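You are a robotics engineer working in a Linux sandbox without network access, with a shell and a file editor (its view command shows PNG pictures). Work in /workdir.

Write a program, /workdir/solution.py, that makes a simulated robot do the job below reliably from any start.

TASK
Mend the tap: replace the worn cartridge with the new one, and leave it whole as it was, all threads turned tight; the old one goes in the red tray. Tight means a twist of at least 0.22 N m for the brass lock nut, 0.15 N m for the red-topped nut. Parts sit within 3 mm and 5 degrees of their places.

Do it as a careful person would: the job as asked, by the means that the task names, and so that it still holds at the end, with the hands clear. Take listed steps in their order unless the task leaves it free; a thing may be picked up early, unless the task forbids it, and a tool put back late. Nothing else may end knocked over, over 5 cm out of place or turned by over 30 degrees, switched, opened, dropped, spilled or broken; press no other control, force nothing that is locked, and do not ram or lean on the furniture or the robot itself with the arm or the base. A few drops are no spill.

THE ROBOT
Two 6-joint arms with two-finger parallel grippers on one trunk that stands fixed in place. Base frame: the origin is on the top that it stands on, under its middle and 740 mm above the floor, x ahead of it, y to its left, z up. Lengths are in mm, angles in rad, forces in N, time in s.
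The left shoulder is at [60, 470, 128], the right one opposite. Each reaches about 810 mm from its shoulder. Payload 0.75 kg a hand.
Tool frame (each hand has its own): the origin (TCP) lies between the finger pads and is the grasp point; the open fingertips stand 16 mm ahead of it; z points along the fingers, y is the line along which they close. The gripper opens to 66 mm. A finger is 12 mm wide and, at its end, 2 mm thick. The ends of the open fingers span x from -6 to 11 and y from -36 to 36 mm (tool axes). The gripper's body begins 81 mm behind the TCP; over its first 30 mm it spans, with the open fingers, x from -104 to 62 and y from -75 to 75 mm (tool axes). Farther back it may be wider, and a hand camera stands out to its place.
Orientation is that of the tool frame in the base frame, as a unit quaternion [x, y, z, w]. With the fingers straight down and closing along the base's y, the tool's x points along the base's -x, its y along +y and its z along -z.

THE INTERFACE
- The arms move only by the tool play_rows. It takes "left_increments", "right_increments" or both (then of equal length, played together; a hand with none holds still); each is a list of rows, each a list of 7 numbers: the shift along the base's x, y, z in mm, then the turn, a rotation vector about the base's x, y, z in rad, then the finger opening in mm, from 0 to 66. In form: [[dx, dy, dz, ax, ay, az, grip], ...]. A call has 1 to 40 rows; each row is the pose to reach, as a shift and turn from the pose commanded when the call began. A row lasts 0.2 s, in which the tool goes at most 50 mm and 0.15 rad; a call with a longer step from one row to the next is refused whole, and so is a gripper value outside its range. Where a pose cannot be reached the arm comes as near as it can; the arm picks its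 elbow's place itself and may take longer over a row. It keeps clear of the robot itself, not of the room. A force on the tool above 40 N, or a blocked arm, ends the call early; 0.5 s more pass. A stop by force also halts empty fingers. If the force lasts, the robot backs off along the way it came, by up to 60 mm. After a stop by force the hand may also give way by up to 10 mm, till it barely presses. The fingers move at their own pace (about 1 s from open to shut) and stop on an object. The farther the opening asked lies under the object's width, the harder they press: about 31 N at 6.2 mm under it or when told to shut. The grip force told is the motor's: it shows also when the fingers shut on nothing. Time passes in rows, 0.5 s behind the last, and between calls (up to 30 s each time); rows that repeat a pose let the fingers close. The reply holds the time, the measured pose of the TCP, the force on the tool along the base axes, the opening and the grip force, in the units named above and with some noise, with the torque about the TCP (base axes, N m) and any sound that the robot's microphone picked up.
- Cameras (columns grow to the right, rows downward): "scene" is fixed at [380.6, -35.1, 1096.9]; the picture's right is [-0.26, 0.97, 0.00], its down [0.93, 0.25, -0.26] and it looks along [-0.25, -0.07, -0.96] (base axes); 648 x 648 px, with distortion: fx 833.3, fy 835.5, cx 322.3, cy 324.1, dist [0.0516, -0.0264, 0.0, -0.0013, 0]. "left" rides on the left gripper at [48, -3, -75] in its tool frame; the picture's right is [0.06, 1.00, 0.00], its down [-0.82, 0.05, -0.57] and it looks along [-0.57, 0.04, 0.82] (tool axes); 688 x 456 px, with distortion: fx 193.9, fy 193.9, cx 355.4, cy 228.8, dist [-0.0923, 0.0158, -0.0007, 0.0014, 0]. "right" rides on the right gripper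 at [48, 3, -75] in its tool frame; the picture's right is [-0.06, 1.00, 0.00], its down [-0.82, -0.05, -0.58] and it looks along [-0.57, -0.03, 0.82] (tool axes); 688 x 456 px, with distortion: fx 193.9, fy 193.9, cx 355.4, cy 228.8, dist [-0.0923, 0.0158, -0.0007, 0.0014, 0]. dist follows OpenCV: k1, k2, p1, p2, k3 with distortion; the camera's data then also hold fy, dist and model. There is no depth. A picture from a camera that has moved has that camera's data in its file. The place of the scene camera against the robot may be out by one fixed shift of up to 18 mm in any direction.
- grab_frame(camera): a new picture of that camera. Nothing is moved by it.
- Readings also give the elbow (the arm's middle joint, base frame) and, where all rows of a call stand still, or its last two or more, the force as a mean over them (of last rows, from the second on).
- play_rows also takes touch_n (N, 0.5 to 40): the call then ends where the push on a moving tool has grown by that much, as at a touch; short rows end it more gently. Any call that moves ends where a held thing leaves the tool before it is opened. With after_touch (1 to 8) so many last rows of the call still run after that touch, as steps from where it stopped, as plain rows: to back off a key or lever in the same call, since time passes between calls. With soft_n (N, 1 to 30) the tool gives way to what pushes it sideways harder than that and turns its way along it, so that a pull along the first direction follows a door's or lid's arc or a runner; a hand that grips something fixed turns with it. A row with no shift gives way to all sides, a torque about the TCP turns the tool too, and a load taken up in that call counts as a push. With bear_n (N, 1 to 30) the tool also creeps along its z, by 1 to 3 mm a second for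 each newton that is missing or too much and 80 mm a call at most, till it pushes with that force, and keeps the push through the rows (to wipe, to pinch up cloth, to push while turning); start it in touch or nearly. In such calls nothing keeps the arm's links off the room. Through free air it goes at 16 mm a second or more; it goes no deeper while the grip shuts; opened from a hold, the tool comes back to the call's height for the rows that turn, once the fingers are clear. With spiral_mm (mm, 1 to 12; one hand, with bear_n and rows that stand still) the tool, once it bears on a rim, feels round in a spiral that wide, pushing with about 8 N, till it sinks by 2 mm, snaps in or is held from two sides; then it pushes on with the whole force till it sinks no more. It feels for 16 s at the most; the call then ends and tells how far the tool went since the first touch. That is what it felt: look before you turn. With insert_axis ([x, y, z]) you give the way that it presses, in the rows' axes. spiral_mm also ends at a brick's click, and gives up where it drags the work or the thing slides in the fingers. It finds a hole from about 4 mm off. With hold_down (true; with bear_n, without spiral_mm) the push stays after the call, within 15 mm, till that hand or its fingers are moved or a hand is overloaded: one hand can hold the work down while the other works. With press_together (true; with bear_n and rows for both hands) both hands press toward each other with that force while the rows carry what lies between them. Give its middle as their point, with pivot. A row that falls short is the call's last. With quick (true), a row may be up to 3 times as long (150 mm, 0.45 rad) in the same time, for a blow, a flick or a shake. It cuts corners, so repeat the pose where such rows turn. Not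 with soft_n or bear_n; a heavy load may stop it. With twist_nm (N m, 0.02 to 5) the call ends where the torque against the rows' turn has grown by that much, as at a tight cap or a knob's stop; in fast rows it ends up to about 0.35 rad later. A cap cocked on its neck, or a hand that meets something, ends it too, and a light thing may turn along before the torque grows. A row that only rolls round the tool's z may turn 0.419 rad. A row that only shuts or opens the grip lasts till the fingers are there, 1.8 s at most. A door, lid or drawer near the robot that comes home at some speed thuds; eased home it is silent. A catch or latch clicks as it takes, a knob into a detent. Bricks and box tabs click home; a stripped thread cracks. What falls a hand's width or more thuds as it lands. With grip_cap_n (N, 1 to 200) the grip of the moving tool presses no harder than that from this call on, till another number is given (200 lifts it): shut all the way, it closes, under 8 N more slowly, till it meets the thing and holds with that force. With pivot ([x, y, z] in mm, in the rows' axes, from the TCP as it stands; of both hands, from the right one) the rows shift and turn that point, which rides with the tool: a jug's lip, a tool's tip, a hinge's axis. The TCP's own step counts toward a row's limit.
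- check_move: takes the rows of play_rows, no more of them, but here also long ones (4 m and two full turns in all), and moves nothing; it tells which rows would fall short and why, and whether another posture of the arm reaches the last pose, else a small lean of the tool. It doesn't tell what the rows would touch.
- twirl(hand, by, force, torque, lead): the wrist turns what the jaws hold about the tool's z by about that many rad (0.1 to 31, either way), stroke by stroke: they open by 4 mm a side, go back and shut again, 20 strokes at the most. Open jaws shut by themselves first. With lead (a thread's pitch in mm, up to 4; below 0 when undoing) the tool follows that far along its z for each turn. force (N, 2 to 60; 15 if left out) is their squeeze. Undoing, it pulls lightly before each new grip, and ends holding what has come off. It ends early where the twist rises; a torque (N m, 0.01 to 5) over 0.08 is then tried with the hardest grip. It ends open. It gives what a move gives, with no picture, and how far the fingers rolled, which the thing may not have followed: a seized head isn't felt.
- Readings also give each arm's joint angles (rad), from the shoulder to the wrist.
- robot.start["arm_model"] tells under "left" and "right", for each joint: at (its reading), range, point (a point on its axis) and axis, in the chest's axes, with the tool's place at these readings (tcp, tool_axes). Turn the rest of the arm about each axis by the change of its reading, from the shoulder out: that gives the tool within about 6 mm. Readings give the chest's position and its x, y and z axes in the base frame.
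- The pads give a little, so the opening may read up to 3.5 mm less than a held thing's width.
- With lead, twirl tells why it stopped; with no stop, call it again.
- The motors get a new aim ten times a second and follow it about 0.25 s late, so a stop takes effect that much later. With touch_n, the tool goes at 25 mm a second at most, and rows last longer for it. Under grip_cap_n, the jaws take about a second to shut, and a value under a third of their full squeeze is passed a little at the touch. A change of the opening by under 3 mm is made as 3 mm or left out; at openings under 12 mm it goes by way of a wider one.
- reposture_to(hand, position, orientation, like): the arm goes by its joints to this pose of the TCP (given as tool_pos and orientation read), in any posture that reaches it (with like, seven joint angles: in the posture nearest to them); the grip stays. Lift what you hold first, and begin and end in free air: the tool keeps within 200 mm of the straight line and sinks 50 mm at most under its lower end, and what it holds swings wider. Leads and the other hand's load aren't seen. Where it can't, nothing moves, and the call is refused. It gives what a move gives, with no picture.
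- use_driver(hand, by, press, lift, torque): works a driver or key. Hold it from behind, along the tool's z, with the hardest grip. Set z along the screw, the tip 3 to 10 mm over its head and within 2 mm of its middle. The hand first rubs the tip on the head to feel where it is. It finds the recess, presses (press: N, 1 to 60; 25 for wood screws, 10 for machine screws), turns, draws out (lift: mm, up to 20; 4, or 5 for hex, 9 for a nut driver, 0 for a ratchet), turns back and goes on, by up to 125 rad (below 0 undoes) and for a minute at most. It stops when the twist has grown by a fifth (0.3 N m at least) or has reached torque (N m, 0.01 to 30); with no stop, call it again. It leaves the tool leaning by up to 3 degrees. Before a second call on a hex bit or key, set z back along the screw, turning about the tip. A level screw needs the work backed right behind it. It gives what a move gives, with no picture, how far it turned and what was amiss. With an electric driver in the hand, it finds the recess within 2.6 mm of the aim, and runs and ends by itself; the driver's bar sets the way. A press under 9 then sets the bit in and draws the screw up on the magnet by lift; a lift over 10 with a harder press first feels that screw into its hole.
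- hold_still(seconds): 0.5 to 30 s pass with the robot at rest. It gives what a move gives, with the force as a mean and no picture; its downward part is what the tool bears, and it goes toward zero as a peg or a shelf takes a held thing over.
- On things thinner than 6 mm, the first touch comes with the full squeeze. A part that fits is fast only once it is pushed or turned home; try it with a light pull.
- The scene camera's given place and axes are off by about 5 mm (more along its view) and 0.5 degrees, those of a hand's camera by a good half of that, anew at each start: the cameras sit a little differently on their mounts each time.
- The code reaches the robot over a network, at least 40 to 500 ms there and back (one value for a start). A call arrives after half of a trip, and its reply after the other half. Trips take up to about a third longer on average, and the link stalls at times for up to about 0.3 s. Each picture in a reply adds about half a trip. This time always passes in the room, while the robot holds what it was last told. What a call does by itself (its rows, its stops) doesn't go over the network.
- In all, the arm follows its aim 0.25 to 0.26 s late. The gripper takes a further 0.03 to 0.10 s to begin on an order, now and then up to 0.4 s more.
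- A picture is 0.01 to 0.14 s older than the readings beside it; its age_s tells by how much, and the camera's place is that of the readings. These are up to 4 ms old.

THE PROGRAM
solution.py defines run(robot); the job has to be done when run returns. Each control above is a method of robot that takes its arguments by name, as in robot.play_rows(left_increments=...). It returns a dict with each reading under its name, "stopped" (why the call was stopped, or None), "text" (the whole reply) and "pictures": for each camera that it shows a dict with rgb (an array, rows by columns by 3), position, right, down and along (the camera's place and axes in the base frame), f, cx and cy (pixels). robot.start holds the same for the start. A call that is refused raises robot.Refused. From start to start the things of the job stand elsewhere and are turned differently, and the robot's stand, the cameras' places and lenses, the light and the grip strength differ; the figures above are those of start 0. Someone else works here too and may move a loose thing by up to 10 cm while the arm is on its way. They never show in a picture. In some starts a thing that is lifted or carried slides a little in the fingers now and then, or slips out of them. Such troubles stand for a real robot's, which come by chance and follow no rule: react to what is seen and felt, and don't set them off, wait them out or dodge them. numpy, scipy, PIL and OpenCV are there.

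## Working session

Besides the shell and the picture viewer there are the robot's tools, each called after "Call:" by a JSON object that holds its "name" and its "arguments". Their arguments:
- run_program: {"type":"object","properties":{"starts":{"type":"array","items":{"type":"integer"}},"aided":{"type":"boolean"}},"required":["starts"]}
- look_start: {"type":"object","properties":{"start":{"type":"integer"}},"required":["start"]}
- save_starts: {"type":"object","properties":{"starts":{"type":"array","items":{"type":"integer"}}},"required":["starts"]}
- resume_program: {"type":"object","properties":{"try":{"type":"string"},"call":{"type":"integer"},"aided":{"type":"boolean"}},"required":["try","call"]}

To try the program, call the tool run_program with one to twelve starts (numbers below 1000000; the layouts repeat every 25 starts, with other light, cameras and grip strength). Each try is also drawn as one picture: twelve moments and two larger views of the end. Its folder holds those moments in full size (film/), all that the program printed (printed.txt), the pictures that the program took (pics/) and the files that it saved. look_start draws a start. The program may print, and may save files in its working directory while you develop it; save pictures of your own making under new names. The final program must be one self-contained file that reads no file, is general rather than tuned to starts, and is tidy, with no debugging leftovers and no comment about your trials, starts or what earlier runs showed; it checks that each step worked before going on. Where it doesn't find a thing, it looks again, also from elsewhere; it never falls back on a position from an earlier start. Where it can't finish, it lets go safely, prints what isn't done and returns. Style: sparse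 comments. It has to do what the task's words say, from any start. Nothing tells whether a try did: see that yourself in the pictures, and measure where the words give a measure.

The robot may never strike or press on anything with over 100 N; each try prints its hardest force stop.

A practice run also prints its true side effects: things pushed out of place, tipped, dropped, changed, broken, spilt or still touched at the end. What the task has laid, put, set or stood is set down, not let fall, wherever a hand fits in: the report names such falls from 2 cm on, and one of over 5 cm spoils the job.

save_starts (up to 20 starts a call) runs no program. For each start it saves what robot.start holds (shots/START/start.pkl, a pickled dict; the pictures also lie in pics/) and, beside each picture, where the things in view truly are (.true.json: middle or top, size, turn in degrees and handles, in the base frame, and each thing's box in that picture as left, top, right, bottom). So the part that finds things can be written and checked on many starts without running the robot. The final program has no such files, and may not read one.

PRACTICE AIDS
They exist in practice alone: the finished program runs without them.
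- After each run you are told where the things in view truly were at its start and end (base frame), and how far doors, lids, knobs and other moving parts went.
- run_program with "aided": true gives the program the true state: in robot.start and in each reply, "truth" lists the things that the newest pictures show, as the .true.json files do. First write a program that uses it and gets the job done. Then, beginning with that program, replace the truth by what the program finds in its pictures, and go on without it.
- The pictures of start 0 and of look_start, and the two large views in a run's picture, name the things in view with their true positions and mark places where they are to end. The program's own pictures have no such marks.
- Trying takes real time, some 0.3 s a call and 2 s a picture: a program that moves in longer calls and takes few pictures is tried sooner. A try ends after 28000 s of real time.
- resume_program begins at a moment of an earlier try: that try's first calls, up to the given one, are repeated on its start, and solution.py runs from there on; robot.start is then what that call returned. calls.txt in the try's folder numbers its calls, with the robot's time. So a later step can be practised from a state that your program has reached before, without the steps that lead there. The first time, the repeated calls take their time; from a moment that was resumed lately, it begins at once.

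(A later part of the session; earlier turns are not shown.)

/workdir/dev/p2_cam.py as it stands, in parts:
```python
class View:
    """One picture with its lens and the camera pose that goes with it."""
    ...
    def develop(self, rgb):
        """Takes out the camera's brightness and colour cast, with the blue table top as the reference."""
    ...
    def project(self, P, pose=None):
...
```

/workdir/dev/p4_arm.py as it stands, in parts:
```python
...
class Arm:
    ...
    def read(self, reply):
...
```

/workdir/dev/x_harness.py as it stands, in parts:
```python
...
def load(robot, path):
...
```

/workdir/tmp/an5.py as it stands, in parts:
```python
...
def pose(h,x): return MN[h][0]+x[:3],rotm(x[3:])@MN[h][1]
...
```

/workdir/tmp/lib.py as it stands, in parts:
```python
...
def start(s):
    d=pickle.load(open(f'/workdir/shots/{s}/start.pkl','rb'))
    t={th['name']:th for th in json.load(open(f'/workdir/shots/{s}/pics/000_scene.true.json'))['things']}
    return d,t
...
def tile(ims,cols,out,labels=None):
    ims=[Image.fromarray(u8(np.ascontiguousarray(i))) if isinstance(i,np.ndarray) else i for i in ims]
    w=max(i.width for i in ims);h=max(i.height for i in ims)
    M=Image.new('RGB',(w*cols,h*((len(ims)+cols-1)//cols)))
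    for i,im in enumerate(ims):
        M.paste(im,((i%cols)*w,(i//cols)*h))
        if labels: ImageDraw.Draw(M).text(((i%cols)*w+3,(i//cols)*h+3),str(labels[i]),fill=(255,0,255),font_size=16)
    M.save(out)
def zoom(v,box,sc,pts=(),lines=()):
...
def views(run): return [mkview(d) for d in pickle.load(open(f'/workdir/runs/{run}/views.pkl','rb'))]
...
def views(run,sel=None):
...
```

```bash
cd /workdir && for s in 15 11 10; do echo == $s; awk '/==== 4/,/==== 5/' runs/031_start$s/log.txt | grep -v "^     fit" | awk '/injected slip/,0' | sed "s/\[('.*('worn cart'/worn/;s/), ('.*//;s/tilt=\[[^]]*\]//;s/Mz=.*dev=\[[^]]*\]//" | cut -c1-150; done
```

```text
== 15
#346 t=608 l move<travel<set_down         p=[ 88.6 222.7 172.5]  yaw=0.00 open=0.0 gf=26 F=[ 3.4 -5.9  0.7]  injected slip ['heard: thud']
#347 t=609 l slack<save_caught<recover    p=[ 88.5 223.2 172.5]  yaw=0.00 open=0.0 gf=25 F=[ 0.   0.4 -1.6]   
#348 t=610 l fingers<save_caught<recover  p=[ 88.5 223.2 172.6]  yaw=0.00 open=0.0 gf=26 F=[-0.2  0.1 -1. ]   
#349 t=611 l slack<release<recover        p=[ 88.5 223.1 172.6]  yaw=0.00 open=0.0 gf=26 F=[ 1.6 -2.9  1.3]   
#350 t=613 l fingers<release<recover      p=[ 88.9 223.4 172.4]  yaw=0.00 open=46.4 gf=0 F=[ 1.9 -2.7  1. ]   
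#351 t=614 l move<rise<recover            p=[ 86.7 225.  195.1]  yaw=0.00 open=46.4 gf=0 F=[ 1.   0.3 -5.1]   
#352 t=618 l move<travel<look_from        p=[ -0.6   0.8 194.7]  yaw=0.01 open=65.9 gf=0 F=[-0.8 13.  -4.9]   
#353 LOOK scrap worn cartridge look_from<recover<carry_out worn, [201.0, 220.0, 48.0], 89.0, 0
   on tap worn cartridge [-0.2 -0.2 84.7] yaw -0.00 share 0.51 like 0.42
#354 t=619 l move<travel<look_from        p=[ -0.9   1.2 199.5]  yaw=0.01 open=65.9 gf=0 F=[-1. 12. -5.]   
#355 t=622 l move<travel<look_from        p=[ 85.4 225.5 201.1]  yaw=0.00 open=65.9 gf=0 F=[ 3.2 -7.   2.1]   
#356 LOOK scrap worn cartridge look_from<recover<carry_out worn, [201.0, 220.0, 48.0], 89.0, 0
#357 t=624 l move<travel<pick             p=[ 86.3 221.2 201.2]  yaw=0.00 open=47.2 gf=0 F=[-2.4  6.3 -4.1]   
#358 t=626 l move<travel<pick             p=[ 85.4 219.1 120. ]  yaw=0.01 open=47.2 gf=0 F=[ 1.2 -0.5  3.5]   
#359 LOOK scrap worn cartridge pick<fetch<scrap worn, [201.0, 220.0, 48.0], 89.0, 0
#360 t=628 l move<pick<fetch              p=[ 86.4 219.8 110.6]  yaw=0.00 open=47.2 gf=0 F=[ 0.1 -1.8  3.2]   
#361 t=629 l lower<pick<fetch             p=[ 86.4 219.9  92.9]  yaw=0.00 open=47.2 gf=0 F=[1.3 0.5 3.8]   
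#362 t=631 l lower<pick<fetch             p=[ 86.1 220.5  75.8]  yaw=0.01 open=47.2 gf=0 F=[ 1.9 -0.1  2.8]   
#363 t=632 l lower<pick<fetch             p=[ 85.8 220.3  56.7]  yaw=0.01 open=47.2 gf=0 F=[ 1.3 -1.2  3.4]   
#364 t=634 l lower<pick<fetch             p=[ 86.6 219.   38.6]  yaw=0.01 open=47.2 gf=0 F=[ 0.6 -0.9  3.4]   
#365 t=635 l fingers<grip<pick            p=[ 86.3 219.5  37.5]  yaw=0.01 open=30.4 gf=33 F=[ 0.7 -1.2  3.6]   
#366 t=638 l move<travel<look_from        p=[ 86.4 219.5 177.4]  yaw=0.01 open=30.4 gf=33 F=[ 1.1 -0.8 -4.4]   
#367 t=639 l move<travel<look_from        p=[131.2 225.3 172.7]  yaw=0.01 open=30.4 gf=33 F=[-5.1  5.4 -3.5]   
#368 LOOK scrap worn cartridge look_from<scrap<carry_out worn, [246.0, 225.0, 183.0], 89.0, 0
#369 t=641 l move<travel<set_down         p=[ 86.3 226.  172. ]  yaw=0.01 open=30.4 gf=33 F=[ 4.5 -6.3  1.6]   
#370 t=644 l move<travel<set_down         p=[ 84.5 224.9  54.3]  yaw=-0.00 open=30.4 gf=34 F=[ 1.3 -0.6  2.9]   
#371 t=644 l lower<set_down<scrap         p=[ 85.2 224.3  50.1]  yaw=0.00 open=30.4 gf=33 F=[-0.3 -2.   3.5]   
#372 t=646 l lower<set_down<scrap         p=[ 85.6 224.1  45.7]  yaw=0.01 open=30.4 gf=33 F=[ 0.  -1.7  3.2]   
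#373 t=647 l lower<set_down<scrap         p=[ 85.7 224.7  41. ]  yaw=0.00 open=30.4 gf=33 F=[ 1.3 -2.2  2.8]   
#374 t=648 l lower<set_down<scrap         p=[ 85.7 225.2  37.8]  yaw=0.00 open=30.4 gf=33 F=[ 0.4 -2.   4.5]   
#375 t=649 l lower<set_down<scrap         p=[ 86.  224.8  37.6]  yaw=0.00 open=30.4 gf=32 F=[-2.4  1.4 12.9]   
#376 t=650 l lower<set_down<scrap         p=[ 86.7 223.5  37.4]  yaw=0.00 open=30.4 gf=33 F=[-4.8  5.3 24.1]   
#377 t=651 l slack<set_down<scrap         p=[ 87.  223.2  37.7]  yaw=0.00 open=30.4 gf=33 F=[-1.3  3.1  3.1]   
#378 t=652 l slack<release<set_down       p=[ 87.1 223.1  37.8]  yaw=0.00 open=30.4 gf=33 F=[-1.7  2.5  1.5]   
#379 t=654 l fingers<release<set_down     p=[ 87.5 223.2  37.8]  yaw=0.00 open=46.4 gf=0 F=[-1.2  2.2  1.1]   
#380 t=656 l move<set_down<scrap          p=[ 89.  222.3 122.2]  yaw=-0.00 open=46.4 gf=0 F=[-1.2 -0.3 -5.4]   
#381 LOOK scrap worn cartridge set_down<scrap<carry_out worn, [202.0, 223.0, 48.0], 89.0, 0
==== 5 fit new cartridge
== 11
#285 t=488 l move<travel<set_down         p=[  1.2 242.   65.5]  yaw=0.00 open=12.5 gf=27 F=[-1.6  4.5 26.2]  injected slip ['heard: thud']
#286 t=489 l slack<save_caught<recover    p=[  2.4 236.3  69.2]  yaw=0.00 open=12.5 gf=27 F=[ 2.1  2.  -5.1]   
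#287 t=490 l fingers<save_caught<recover  p=[  2.4 236.   69.5]  yaw=0.00 open=12.5 gf=27 F=[ 1.   0.9 -5.4]   
#288 t=493 l move<rise<save_caught        p=[  4.  228.1 203. ]  yaw=0.01 open=12.5 gf=27 F=[ 1.1  0.6 -5.6]   
#289 t=495 l move<travel<look_from        p=[135.1 116.8 205.6]  yaw=0.01 open=12.5 gf=27 F=[-5.3  8.5 -4.8]   
#290 t=497 l move<travel<look_from        p=[136.2 117.9 176.6]  yaw=0.01 open=12.5 gf=27 F=[-0.  -1.7  3. ]   
#291 LOOK scrap worn cartridge look_from<set_aside<save_caught worn, [251.0, 119.0, 158.0], 90.0, 1
#292 t=499 l move<travel<set_down         p=[ 99.1 118.5 176.1]  yaw=0.01 open=12.5 gf=27 F=[ 4.5 -9.8  1.9]   
#293 t=501 l move<travel<set_down         p=[100.2 119.8  78. ]  yaw=0.01 open=12.5 gf=27 F=[ 0.  -1.8  2.9]   
#294 t=502 l lower<set_down<set_aside     p=[100.2 119.8  73.8]  yaw=0.01 open=12.5 gf=28 F=[ 1.1 -2.   3.4]   
#295 t=503 l lower<set_down<set_aside     p=[100.4 119.6  70.3]  yaw=0.01 open=12.5 gf=27 F=[-0.1 -2.2  2.8]   
#296 t=504 l lower<set_down<set_aside     p=[ 99.6 119.   66.3]  yaw=0.01 open=12.5 gf=27 F=[ 2.  -0.9  2.8]   
#297 t=505 l lower<set_down<set_aside     p=[100.6 120.8  62.4]  yaw=0.01 open=12.5 gf=27 F=[ 1.2 -2.6  3.7]   
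#298 t=506 l lower<set_down<set_aside     p=[101.1 119.6  62.1]  yaw=0.01 open=12.5 gf=26 F=[1.8 0.2 9.6]   
#299 t=507 l lower<set_down<set_aside     p=[101.5 118.5  61.8]  yaw=0.01 open=12.5 gf=27 F=[ 0.6 -0.2 16.6]   
#300 t=508 l slack<set_down<set_aside     p=[101.6 118.3  61.9]  yaw=0.01 open=12.5 gf=27 F=[-0.6  0.1  1.2]   
#301 t=509 l slack<release<set_down       p=[101.4 118.1  61.9]  yaw=0.01 open=12.5 gf=27 F=[-2.7  3.5 -1.7]   
#302 t=510 l fingers<release<set_down     p=[102.1 117.4  61.9]  yaw=0.01 open=46.5 gf=0 F=[ 0.8 -1.8 -0.3]   
#303 t=512 l move<set_down<set_aside      p=[101.6 116.7 121.7]  yaw=0.00 open=46.5 gf=0 F=[ 0.2  0.6 -5.2]   
#304 LOOK scrap worn cartridge set_down<set_aside<save_caught worn, [216.0, 118.0, 44.0], 90.0, 0
#305 t=514 l move<travel<pick             p=[101.7 118.7 121.6]  yaw=0.01 open=46.5 gf=0 F=[ 4.5 -8.   0.2]   
#306 LOOK scrap worn cartridge pick<fetch<scrap worn, [216.0, 118.0, 44.0], 90.0, 0
#307 t=515 l move<pick<fetch              p=[101.7 118.5 111.8]  yaw=0.01 open=46.5 gf=0 F=[ 0.9 -1.6  3.7]   
#308 t=517 l lower<pick<fetch             p=[101.4 118.3  94.2]  yaw=0.00 open=46.5 gf=0 F=[ 1.2 -1.3  3.9]   
#309 t=518 l lower<pick<fetch             p=[100.6 117.9  75.5]  yaw=0.00 open=46.5 gf=0 F=[ 1.7 -0.7  2.2]   
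#310 t=520 l lower<pick<fetch             p=[100.1 117.6  57.2]  yaw=0.00 open=46.5 gf=0 F=[ 1.1 -1.4  3.6]   
#311 t=522 l lower<pick<fetch             p=[101.2 119.   39.5]  yaw=0.01 open=46.5 gf=0 F=[ 0.  -2.3  3.8]   
#312 t=523 l fingers<grip<pick            p=[102.1 119.4  38.8]  yaw=0.01 open=30.8 gf=27 F=[ 0.6 -1.6  4.7]   
#313 t=526 l move<travel<look_from        p=[101.  119.1 173.6]  yaw=0.00 open=30.8 gf=27 F=[ 0.5  0.5 -5.6]   
#314 t=528 l move<travel<look_from        p=[ 44.8 245.8 174.6]  yaw=0.01 open=30.8 gf=27 F=[ 3.4 -6.   1.4]   
#315 LOOK scrap worn cartridge look_from<scrap<carry_out worn, [159.0, 247.0, 180.0], 91.0, 0
#316 t=530 l move<travel<set_down         p=[ -5.5 246.8 175.2]  yaw=0.01 open=30.8 gf=27 F=[ 2.4 -6.3  1.9]   
#317 t=532 l move<travel<set_down         p=[ -3.2 245.3  57.3]  yaw=0.01 open=30.8 gf=27 F=[-0.7 -1.6  3.3]   
#318 t=533 l lower<set_down<scrap         p=[ -4.4 246.1  52. ]  yaw=0.01 open=30.8 gf=27 F=[ 2.  -0.9  3.1]   
#319 t=534 l lower<set_down<scrap         p=[ -4.5 245.7  48.6]  yaw=0.00 open=30.8 gf=27 F=[1.1 0.2 2.2]   
#320 t=535 l lower<set_down<scrap         p=[ -3.4 245.2  44.9]  yaw=0.01 open=30.8 gf=27 F=[-0.1 -2.2  2.2]   
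#321 t=536 l lower<set_down<scrap         p=[ -3.6 244.7  42.6]  yaw=0.01 open=30.8 gf=28 F=[1.5 0.3 7.4]   
#322 t=537 l lower<set_down<scrap         p=[ -3.6 244.4  42.5]  yaw=0.00 open=30.8 gf=27 F=[-0.5  2.4 18.7]   
#323 t=538 l slack<set_down<scrap         p=[ -3.8 245.   42.7]  yaw=0.00 open=30.8 gf=27 F=[-1.5  3.6 -1.6]   
#324 t=540 l slack<release<set_down       p=[ -3.9 246.   42.7]  yaw=0.00 open=30.8 gf=27 F=[-0.4  4.5 -0.9]   
#325 t=541 l fingers<release<set_down     p=[ -3.9 245.9  42.8]  yaw=0.00 open=46.8 gf=0 F=[-0.7  2.3 -0.7]   
#326 t=543 l move<set_down<scrap          p=[ -4.8 246.  123.5]  yaw=0.00 open=46.8 gf=0 F=[-1.2  0.7 -4.8]   
#327 LOOK scrap worn cartridge set_down<scrap<carry_out worn, [110.0, 247.0, 48.0], 90.0, 0
==== 5 fit new cartridge
== 10
#317 t=639 l move<travel<look_from        p=[101.8 183.8 174.2]  yaw=-0.01 open=0.0 gf=26 F=[ 3.1 -8.3  1.9]  injected slip ['heard: thud']
#318 t=641 l slack<save_caught<recover    p=[101.6 184.2 173.9]  yaw=-0.01 open=0.0 gf=26 F=[ 3.3 -5.3  0.5]   
#319 t=642 l fingers<save_caught<recover  p=[101.5 184.2 173.9]  yaw=-0.01 open=0.0 gf=26 F=[ 2.6 -4.6  0.7]   
#320 t=643 l slack<release<recover        p=[101.5 184.2 173.9]  yaw=-0.01 open=0.0 gf=25 F=[ 3.1 -4.6  1.6]   
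#321 t=645 l fingers<release<recover      p=[101.4 184.3 174. ]  yaw=-0.01 open=46.4 gf=0 F=[ 2.7 -4.5  0.6]   
#322 t=647 l move<rise<recover            p=[100.3 185.5 196.2]  yaw=-0.02 open=46.4 gf=0 F=[ 0.1  0.  -4.5]   
#323 t=650 l move<travel<look_from        p=[ -2.3   1.8 198.1]  yaw=-0.01 open=65.6 gf=0 F=[-1.7 17.  -6. ]   
#324 LOOK scrap worn cartridge look_from<recover<carry_out worn, [164.0, 34.0, 44.0], 94.0, 0
   on tap worn cartridge [-0.7 -0.1 84.2] yaw 0.00 share 0.46 like 0.23
#325 t=654 l move<travel<look_from        p=[100.1 184.9 201.3]  yaw=-0.01 open=65.6 gf=0 F=[ 3.9 -9.   2.7]   
#326 LOOK scrap worn cartridge look_from<recover<carry_out worn, [164.0, 34.0, 44.0], 94.0, 0
#327 t=658 l move<travel<pick             p=[ 48.6  83.5 202.5]  yaw=0.98 open=46.4 gf=0 F=[-2.1 11.1 -4.5]   
#328 t=660 l move<travel<pick             p=[ 50.3  85.  123.5]  yaw=0.99 open=46.4 gf=0 F=[-0.1 -1.4  3.2]   
#329 LOOK scrap worn cartridge pick<fetch<scrap worn, [164.0, 34.0, 44.0], 94.0, 0
#330 t=662 l move<pick<fetch              p=[ 49.1  84.5 112.5]  yaw=0.98 open=46.4 gf=0 F=[ 0.6 -1.   3.2]   
#331 t=664 l lower<pick<fetch             p=[49.6 84.  98.3]  yaw=0.99 open=46.4 gf=0 F=[ 0.6 -1.3  3.3]   
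#332 t=666 l lower<pick<fetch             p=[48.  83.9 83. ]  yaw=0.99 open=46.4 gf=0 F=[ 0.  -1.1  4.3]   
#333 t=668 l lower<pick<fetch             p=[49.8 84.7 68.3]  yaw=0.99 open=46.4 gf=0 F=[-0.1 -0.6  3. ]   
#334 t=669 l lower<pick<fetch             p=[48.1 84.  54. ]  yaw=0.99 open=46.4 gf=0 F=[ 0.7 -0.1  2.3]   
#335 t=671 l lower<pick<fetch             p=[49.2 84.5 38.9]  yaw=0.99 open=46.4 gf=0 F=[ 0.4 -2.   3.2]   
#336 t=672 l fingers<grip<pick            p=[49.6 84.6 38.7]  yaw=0.99 open=30.4 gf=33 F=[-0.4 -1.3  4.5]   
#337 t=675 l move<travel<look_from        p=[ 50.3  83.8 172.9]  yaw=0.99 open=30.4 gf=33 F=[-0.5  0.2 -5.2]   
#338 t=679 l move<travel<look_from        p=[109.9 202.2 173.8]  yaw=-0.01 open=30.4 gf=33 F=[ 3.8 -8.7  1.2]   
#339 LOOK scrap worn cartridge look_from<scrap<carry_out worn, [226.0, 151.0, 179.0], 36.0, 0
#340 t=681 l move<travel<set_down         p=[ 58.7 195.  173. ]  yaw=-0.01 open=30.4 gf=33 F=[ 4.2 -8.1  0.9]   
#341 t=684 l move<travel<set_down         p=[ 59.7 196.3  56.4]  yaw=-0.02 open=30.4 gf=32 F=[ 0.2 -1.7  2.7]   
#342 t=685 l lower<set_down<scrap         p=[ 59.7 195.8  50.9]  yaw=-0.01 open=30.4 gf=33 F=[ 1.8 -1.   2.9]   
#343 t=686 l lower<set_down<scrap         p=[ 59.3 195.1  47.1]  yaw=-0.01 open=30.4 gf=33 F=[-0.7  1.3  1.9]   
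#344 t=687 l lower<set_down<scrap         p=[ 61.4 195.6  42.9]  yaw=-0.01 open=30.4 gf=33 F=[-0.7 -0.6  3.5]   
#345 t=689 l lower<set_down<scrap         p=[ 61.6 195.   42.2]  yaw=-0.01 open=30.4 gf=33 F=[ 1.4  0.9 11.9]   
#346 t=690 l lower<set_down<scrap         p=[ 61.4 193.9  42.4]  yaw=-0.02 open=30.4 gf=33 F=[ 0.6 -0.2 17.7]   
#347 t=691 l slack<set_down<scrap         p=[ 61.4 193.4  42.6]  yaw=-0.02 open=30.4 gf=33 F=[-0.2  0.6  0.8]   
#348 t=693 l slack<release<set_down       p=[ 61.6 193.2  42.5]  yaw=-0.02 open=30.4 gf=33 F=[-2.3  3.5 -1. ]   
#349 t=694 l fingers<release<set_down     p=[ 61.7 193.2  42.5]  yaw=-0.02 open=46.4 gf=0 F=[-0.8  0.4 -0.4]   
#350 t=696 l move<set_down<scrap          p=[ 62.1 192.6 121.7]  yaw=-0.01 open=46.4 gf=0 F=[-0.2  0.1 -4.9]   
#351 LOOK scrap worn cartridge set_down<scrap<carry_out worn, [178.0, 142.0, 48.0], 36.0, 0
==== 5 fit new cartridge
```

```bash
cd /workdir && cat > tmp/mkset2.py <<'E'
exec(open('/workdir/tmp/lib.py').read())
TN={1:'cross',2:'gold',3:'brass',4:'worn',5:'new'}
S=[]
for run in sorted(glob.glob('/workdir/runs/03[01]_*')):
    run=run.split('/')[-1]; s=int(run.split('start')[1]); _,t=start(s%25)
    tap=np.array([*t['cross handle']['centre'][:2],0.])
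    D=pickle.load(open(f'/workdir/runs/{run}/views.pkl','rb'))
    F=[f for f in sorted(glob.glob(f'/workdir/runs/{run}/pics/*.png'),key=lambda f:int(os.path.basename(f).split('_')[0])) if 'scene' not in f and not os.path.basename(f).startswith('000')]
    assert len(F)==len(D),(run,len(F),len(D))
    for d,f in zip(D,F):
        w=d['label'].split()
        if w[0]=='survey': continue
        tr={kk:(np.array(x['centre'])-tap,x['yaw'],x['tilt']) for kk,n in TN.items() for x in d['truth'] or [] if x['name'].startswith(n) and 'centre' in x}
        S.append(dict(d,file=f,tr=tr,run=run,step=w[0],part=w[1],where=w[-1],truth=None))
pickle.dump(S,open('/workdir/tmp/set2.pkl','wb'))
E
python3 tmp/mkset2.py; cat >> tmp/lib.py <<'E'
def mk(d):
    v=View.__new__(View); v.__dict__.update(d); v.develop(np.array(Image.open(d['file']).convert('RGB')).astype(np.float32)); return v
E
cat > tmp/c5.py <<'E'
exec(open('/workdir/tmp/lib.py').read())
S=pickle.load(open('/workdir/tmp/set2.pkl','rb'))
best={}
for d in S:
    for k,(c,yaw,tilt) in d['tr'].items():
        if tilt>8 and c[2]<60:
            v=View.__new__(View); v.__dict__.update(d); uv=v.project(c)
            if not(60<uv[0]<628 and 50<uv[1]<400): continue
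            dist=np.linalg.norm(c-d['pose'][0])+0.3*np.linalg.norm(uv-[355,150])
            key=(k,tilt,d['run'])
            if key not in best or dist<best[key][0]: best[key]=(dist,d,c)
ims=[];lab=[]
for key in sorted(best):
    _,d,c=best[key]; v=mk(d); uv=v.project(c); h=194*52/np.linalg.norm(c-v.pose[0])
    ims.append(zoom(v,(uv[0]-h,uv[1]-h,uv[0]+h,uv[1]+h),125/h)); lab.append('%s %d %s'%(key[0],key[1],key[2][1:]))
tile(ims,6,'tmp/a.png',lab)
E
python3 tmp/c5.py
```

```text
(no output)
```

View /workdir/tmp/a.png

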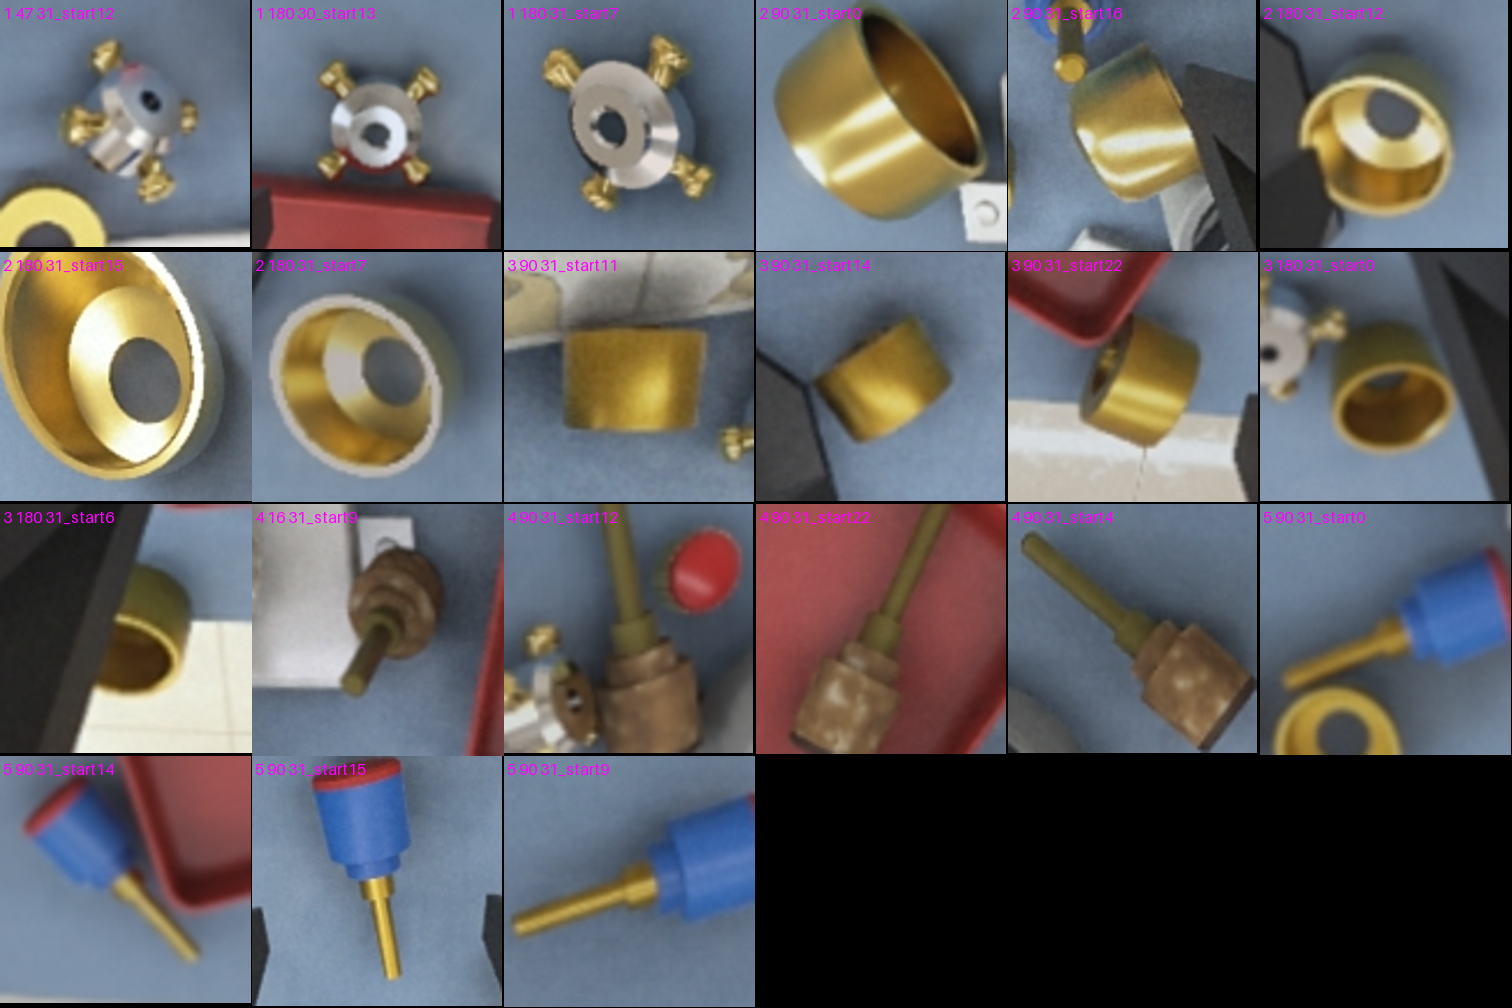

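```bash
cd /workdir; cat mk.sh; wc -l dev/*.py; cat dev/p0_const.py dev/p1_kin.py dev/p2_cam.py
```

```text
#!/bin/bash
cd /workdir; cat dev/p[0-9]*.py dev/x_harness.py "${1:-dev/e20.py}" > solution.py; python3 -c "import ast;ast.parse(open('solution.py').read())"
   26 dev/e1.py
   22 dev/e10.py
   18 dev/e11.py
   25 dev/e12.py
   16 dev/e13.py
    9 dev/e14.py
   22 dev/e15.py
   25 dev/e16.py
   19 dev/e17.py
   46 dev/e18.py
   12 dev/e2.py
    4 dev/e20.py
    5 dev/e21.py
   17 dev/e3.py
   19 dev/e4.py
   19 dev/e5.py
   17 dev/e6.py
   22 dev/e7.py
   27 dev/e8.py
   19 dev/e9.py
   31 dev/p0_const.py
   73 dev/p1_kin.py
   58 dev/p2_cam.py
   69 dev/p3_edges.py
   99 dev/p3b_shapes.py
   57 dev/p3c_search.py
  253 dev/p4_arm.py
   68 dev/p5_parts.py
  214 dev/p6_bench.py
  323 dev/p7_job.py
   57 dev/x_common.py
  120 dev/x_harness.py
 1811 total
"""Replaces the tap's cartridge: strips the tap, swaps the cartridge and builds the tap up again."""
import cv2
import numpy as np
from scipy import ndimage as ndi
from scipy.optimize import least_squares
from scipy.spatial.transform import Rotation as Rot

SIDE = {'right': 1.0, 'left': -1.0}
UP = np.array([0.0, 0.0, 1.0])
TOOL_LENGTH = 199.7
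WRIST_REACH = 592.0
STIFFNESS = np.array([70.0, 160.0, 165.0, 80.0, 75.0, 21.0])
LAG = np.array([[-0.39, -1.85, -1.55, -0.09, -0.12, -0.13], [0.39, 1.1, 1.2, 0.09, 0.12, 0.13]]) / STIFFNESS

TABLE = np.array([114.0, 134.0, 156.0])
PLATE = (49.5, 64.5, 13.5)
RED_RIM = (11.75, 165.3)
STEM_TOP = 164.0
CELL = 5.0


class Trouble(Exception):
    """A step failed and the job cannot go on."""


class Lost(Trouble):
    """A part is not where it was thought to be."""


class Slipped(Lost):
    """A held part has left its place between the fingers."""


def rz(a):
    c, s = np.cos(a), np.sin(a)
    return np.array([[c, -s, 0], [s, c, 0], [0, 0, 1.0]])


def ry(a):
    c, s = np.cos(a), np.sin(a)
    return np.array([[c, 0, s], [0, 1.0, 0], [-s, 0, c]])


def rotm(w):
    return Rot.from_rotvec(w).as_matrix()


def rotv(R):
    return Rot.from_matrix(R).as_rotvec()


def down(yaw):
    return rz(yaw) @ ry(np.pi)


def heading(R):
    return np.arctan2(-R[0, 1], R[1, 1])


def wrap(a, period=2 * np.pi):
    return (a + period / 2) % period - period / 2


def shoulder(hand):
    return np.array([60.0, -470.0 * SIDE[hand], 128.0])


def chain(hand, q):
    s = SIDE[hand]
    R1 = rz(s * q[0])
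    R3 = R1 @ ry(q[1] + q[2])
    R4 = R3 @ rz(s * q[3])
    R5 = R4 @ ry(q[4])
    S = shoulder(hand)
    E = S + R1 @ ry(q[1]) @ [59.55, 0, 300.0]
    W = E + 300.0 * R3[:, 2]
    axes = np.array([s * UP, R1[:, 1], R1[:, 1], s * R3[:, 2], R4[:, 1], s * R5[:, 2]])
    return W + TOOL_LENGTH * R5[:, 2], R5 @ rz(s * q[5]), axes, np.array([S, S, E, W, W, W])


def fk(hand, q):
    return chain(hand, q)[:2]


def jacobian(hand, q):
    p, _, axes, points = chain(hand, q)
    return np.vstack([np.cross(axes, p - points).T, axes.T])


def ik(hand, p, R, roll=None):
    """Elbow-up joint angles for a tool pose, or None; the wrist roll is the one nearest to `roll`."""
    s = SIDE[hand]
    w = p - TOOL_LENGTH * R[:, 2] - shoulder(hand)
    upper, fore, d = np.hypot(59.55, 300.0), 300.0, np.linalg.norm(w)
    if not 60 < d < upper + fore:
        return None
    waist = np.arctan2(w[1], w[0])
    line = np.arctan2(np.hypot(w[0], w[1]), w[2])
    q1 = line - np.arccos((upper ** 2 + d * d - fore ** 2) / (2 * upper * d)) - np.arctan2(59.55, 300.0)
    q12 = line + np.arccos((fore ** 2 + d * d - upper ** 2) / (2 * fore * d))
    roll = s * (waist - heading(R)) if roll is None else roll
    M = (rz(waist) @ ry(q12)).T @ R
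    a, c = np.arctan2(M[1, 2], M[0, 2]), np.arctan2(M[2, 1], -M[2, 0])
    return np.array([s * waist, q1, q12 - q1, s * a, np.arccos(np.clip(M[2, 2], -1, 1)), roll + wrap(s * c - roll)])


class View:
    """One picture with its lens and the camera pose that goes with it."""

    def __init__(self, pic):
        self.develop(np.asarray(pic['rgb']).astype(np.float32))
        u, _, vt = np.linalg.svd(np.array([pic['right'], pic['down'], pic['along']], float).T)
        self.pose = np.array(pic['position'], float), u @ vt
        self.f = np.array([pic['f'], pic.get('fy', pic['f'])], float)
        self.c = np.array([pic['cx'], pic['cy']], float)
        self.dist = np.array(pic.get('dist', np.zeros(5)), float)

    def develop(self, rgb):
        """Takes out the camera's brightness and colour cast, with the blue table top as the reference."""
        some = rgb[::4, ::4].reshape(-1, 3)
        some = some[(abs(blueness(some) - 0.17) < 0.11) & (some[:, 1] > 80)]
        self.rgb = rgb * (TABLE / np.median(some, 0)).astype(np.float32) if len(some) > 200 else rgb
        self.tint = cv2.GaussianBlur(self.rgb @ np.float32([[0.2, 0.9, 0], [0.2, -0.9, 1], [0.2, 0, -1]]), (0, 0), 0.5)
        r, g, b = np.moveaxis(cv2.GaussianBlur(self.rgb, (0, 0), 0.7) + 1, -1, 0)
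        red = (r > 1.75 * g) & (r > 1.6 * b) & (r > 50)
        table = (abs(np.log(r / g) + 0.16) < 0.09) & (abs(np.log(b / g) - 0.15) < 0.08) & (g > 55)
        self.colours = {
            'red': red,
            'brass': (b < 0.8 * g) & (r > 0.95 * g) & (r > 40) & ~red,
            'blue': (r < 0.55 * b) & (g < 0.72 * b) & (b > 55),
            'white': (abs(np.log(r / b)) < 0.17) & (g > 140),
            'table': table,
            'thing': ~table & (g > 75),
            'other': ~table,
            'ground': table | red}

    def project(self, P, pose=None):
        p, R = pose or self.pose
        X = (np.asarray(P, float) - p) @ R
        n = np.clip(X[..., :2] / np.maximum(X[..., 2:], 1e-3), -3, 3)
        x, y = n[..., 0], n[..., 1]
        k1, k2, p1, p2, k3 = self.dist
        r2 = np.minimum(x * x + y * y, 1.5 * ((self.c / self.f) ** 2).sum())
        g = 1 + r2 * (k1 + r2 * (k2 + r2 * k3))
        bent = [x * g + 2 * p1 * x * y + p2 * (r2 + 2 * x * x), y * g + p1 * (r2 + 2 * y * y) + 2 * p2 * x * y]
        return np.stack(bent, -1) * self.f + self.c

    def inside(self, uv, margin=0):
        rows, cols = self.rgb.shape[:2]
        return (uv[..., 0] >= margin) & (uv[..., 0] < cols - margin) & (uv[..., 1] >= margin) & (uv[..., 1] < rows - margin)

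    def sample(self, uv, img=None):
        img = self.rgb if img is None else img
        if img.ndim == 3:
            return np.stack([self.sample(uv, img[..., k]) for k in range(3)], -1)
        return ndi.map_coordinates(img, [uv[..., 1], uv[..., 0]], order=1, mode='nearest')

    def shows(self, colour, P):
        """Which of these points look that colour."""
        uv = np.rint(self.project(P)).astype(int)
        inside = self.inside(uv)
        return inside & self.colours[colour][uv[..., 1] * inside, uv[..., 0] * inside]
```

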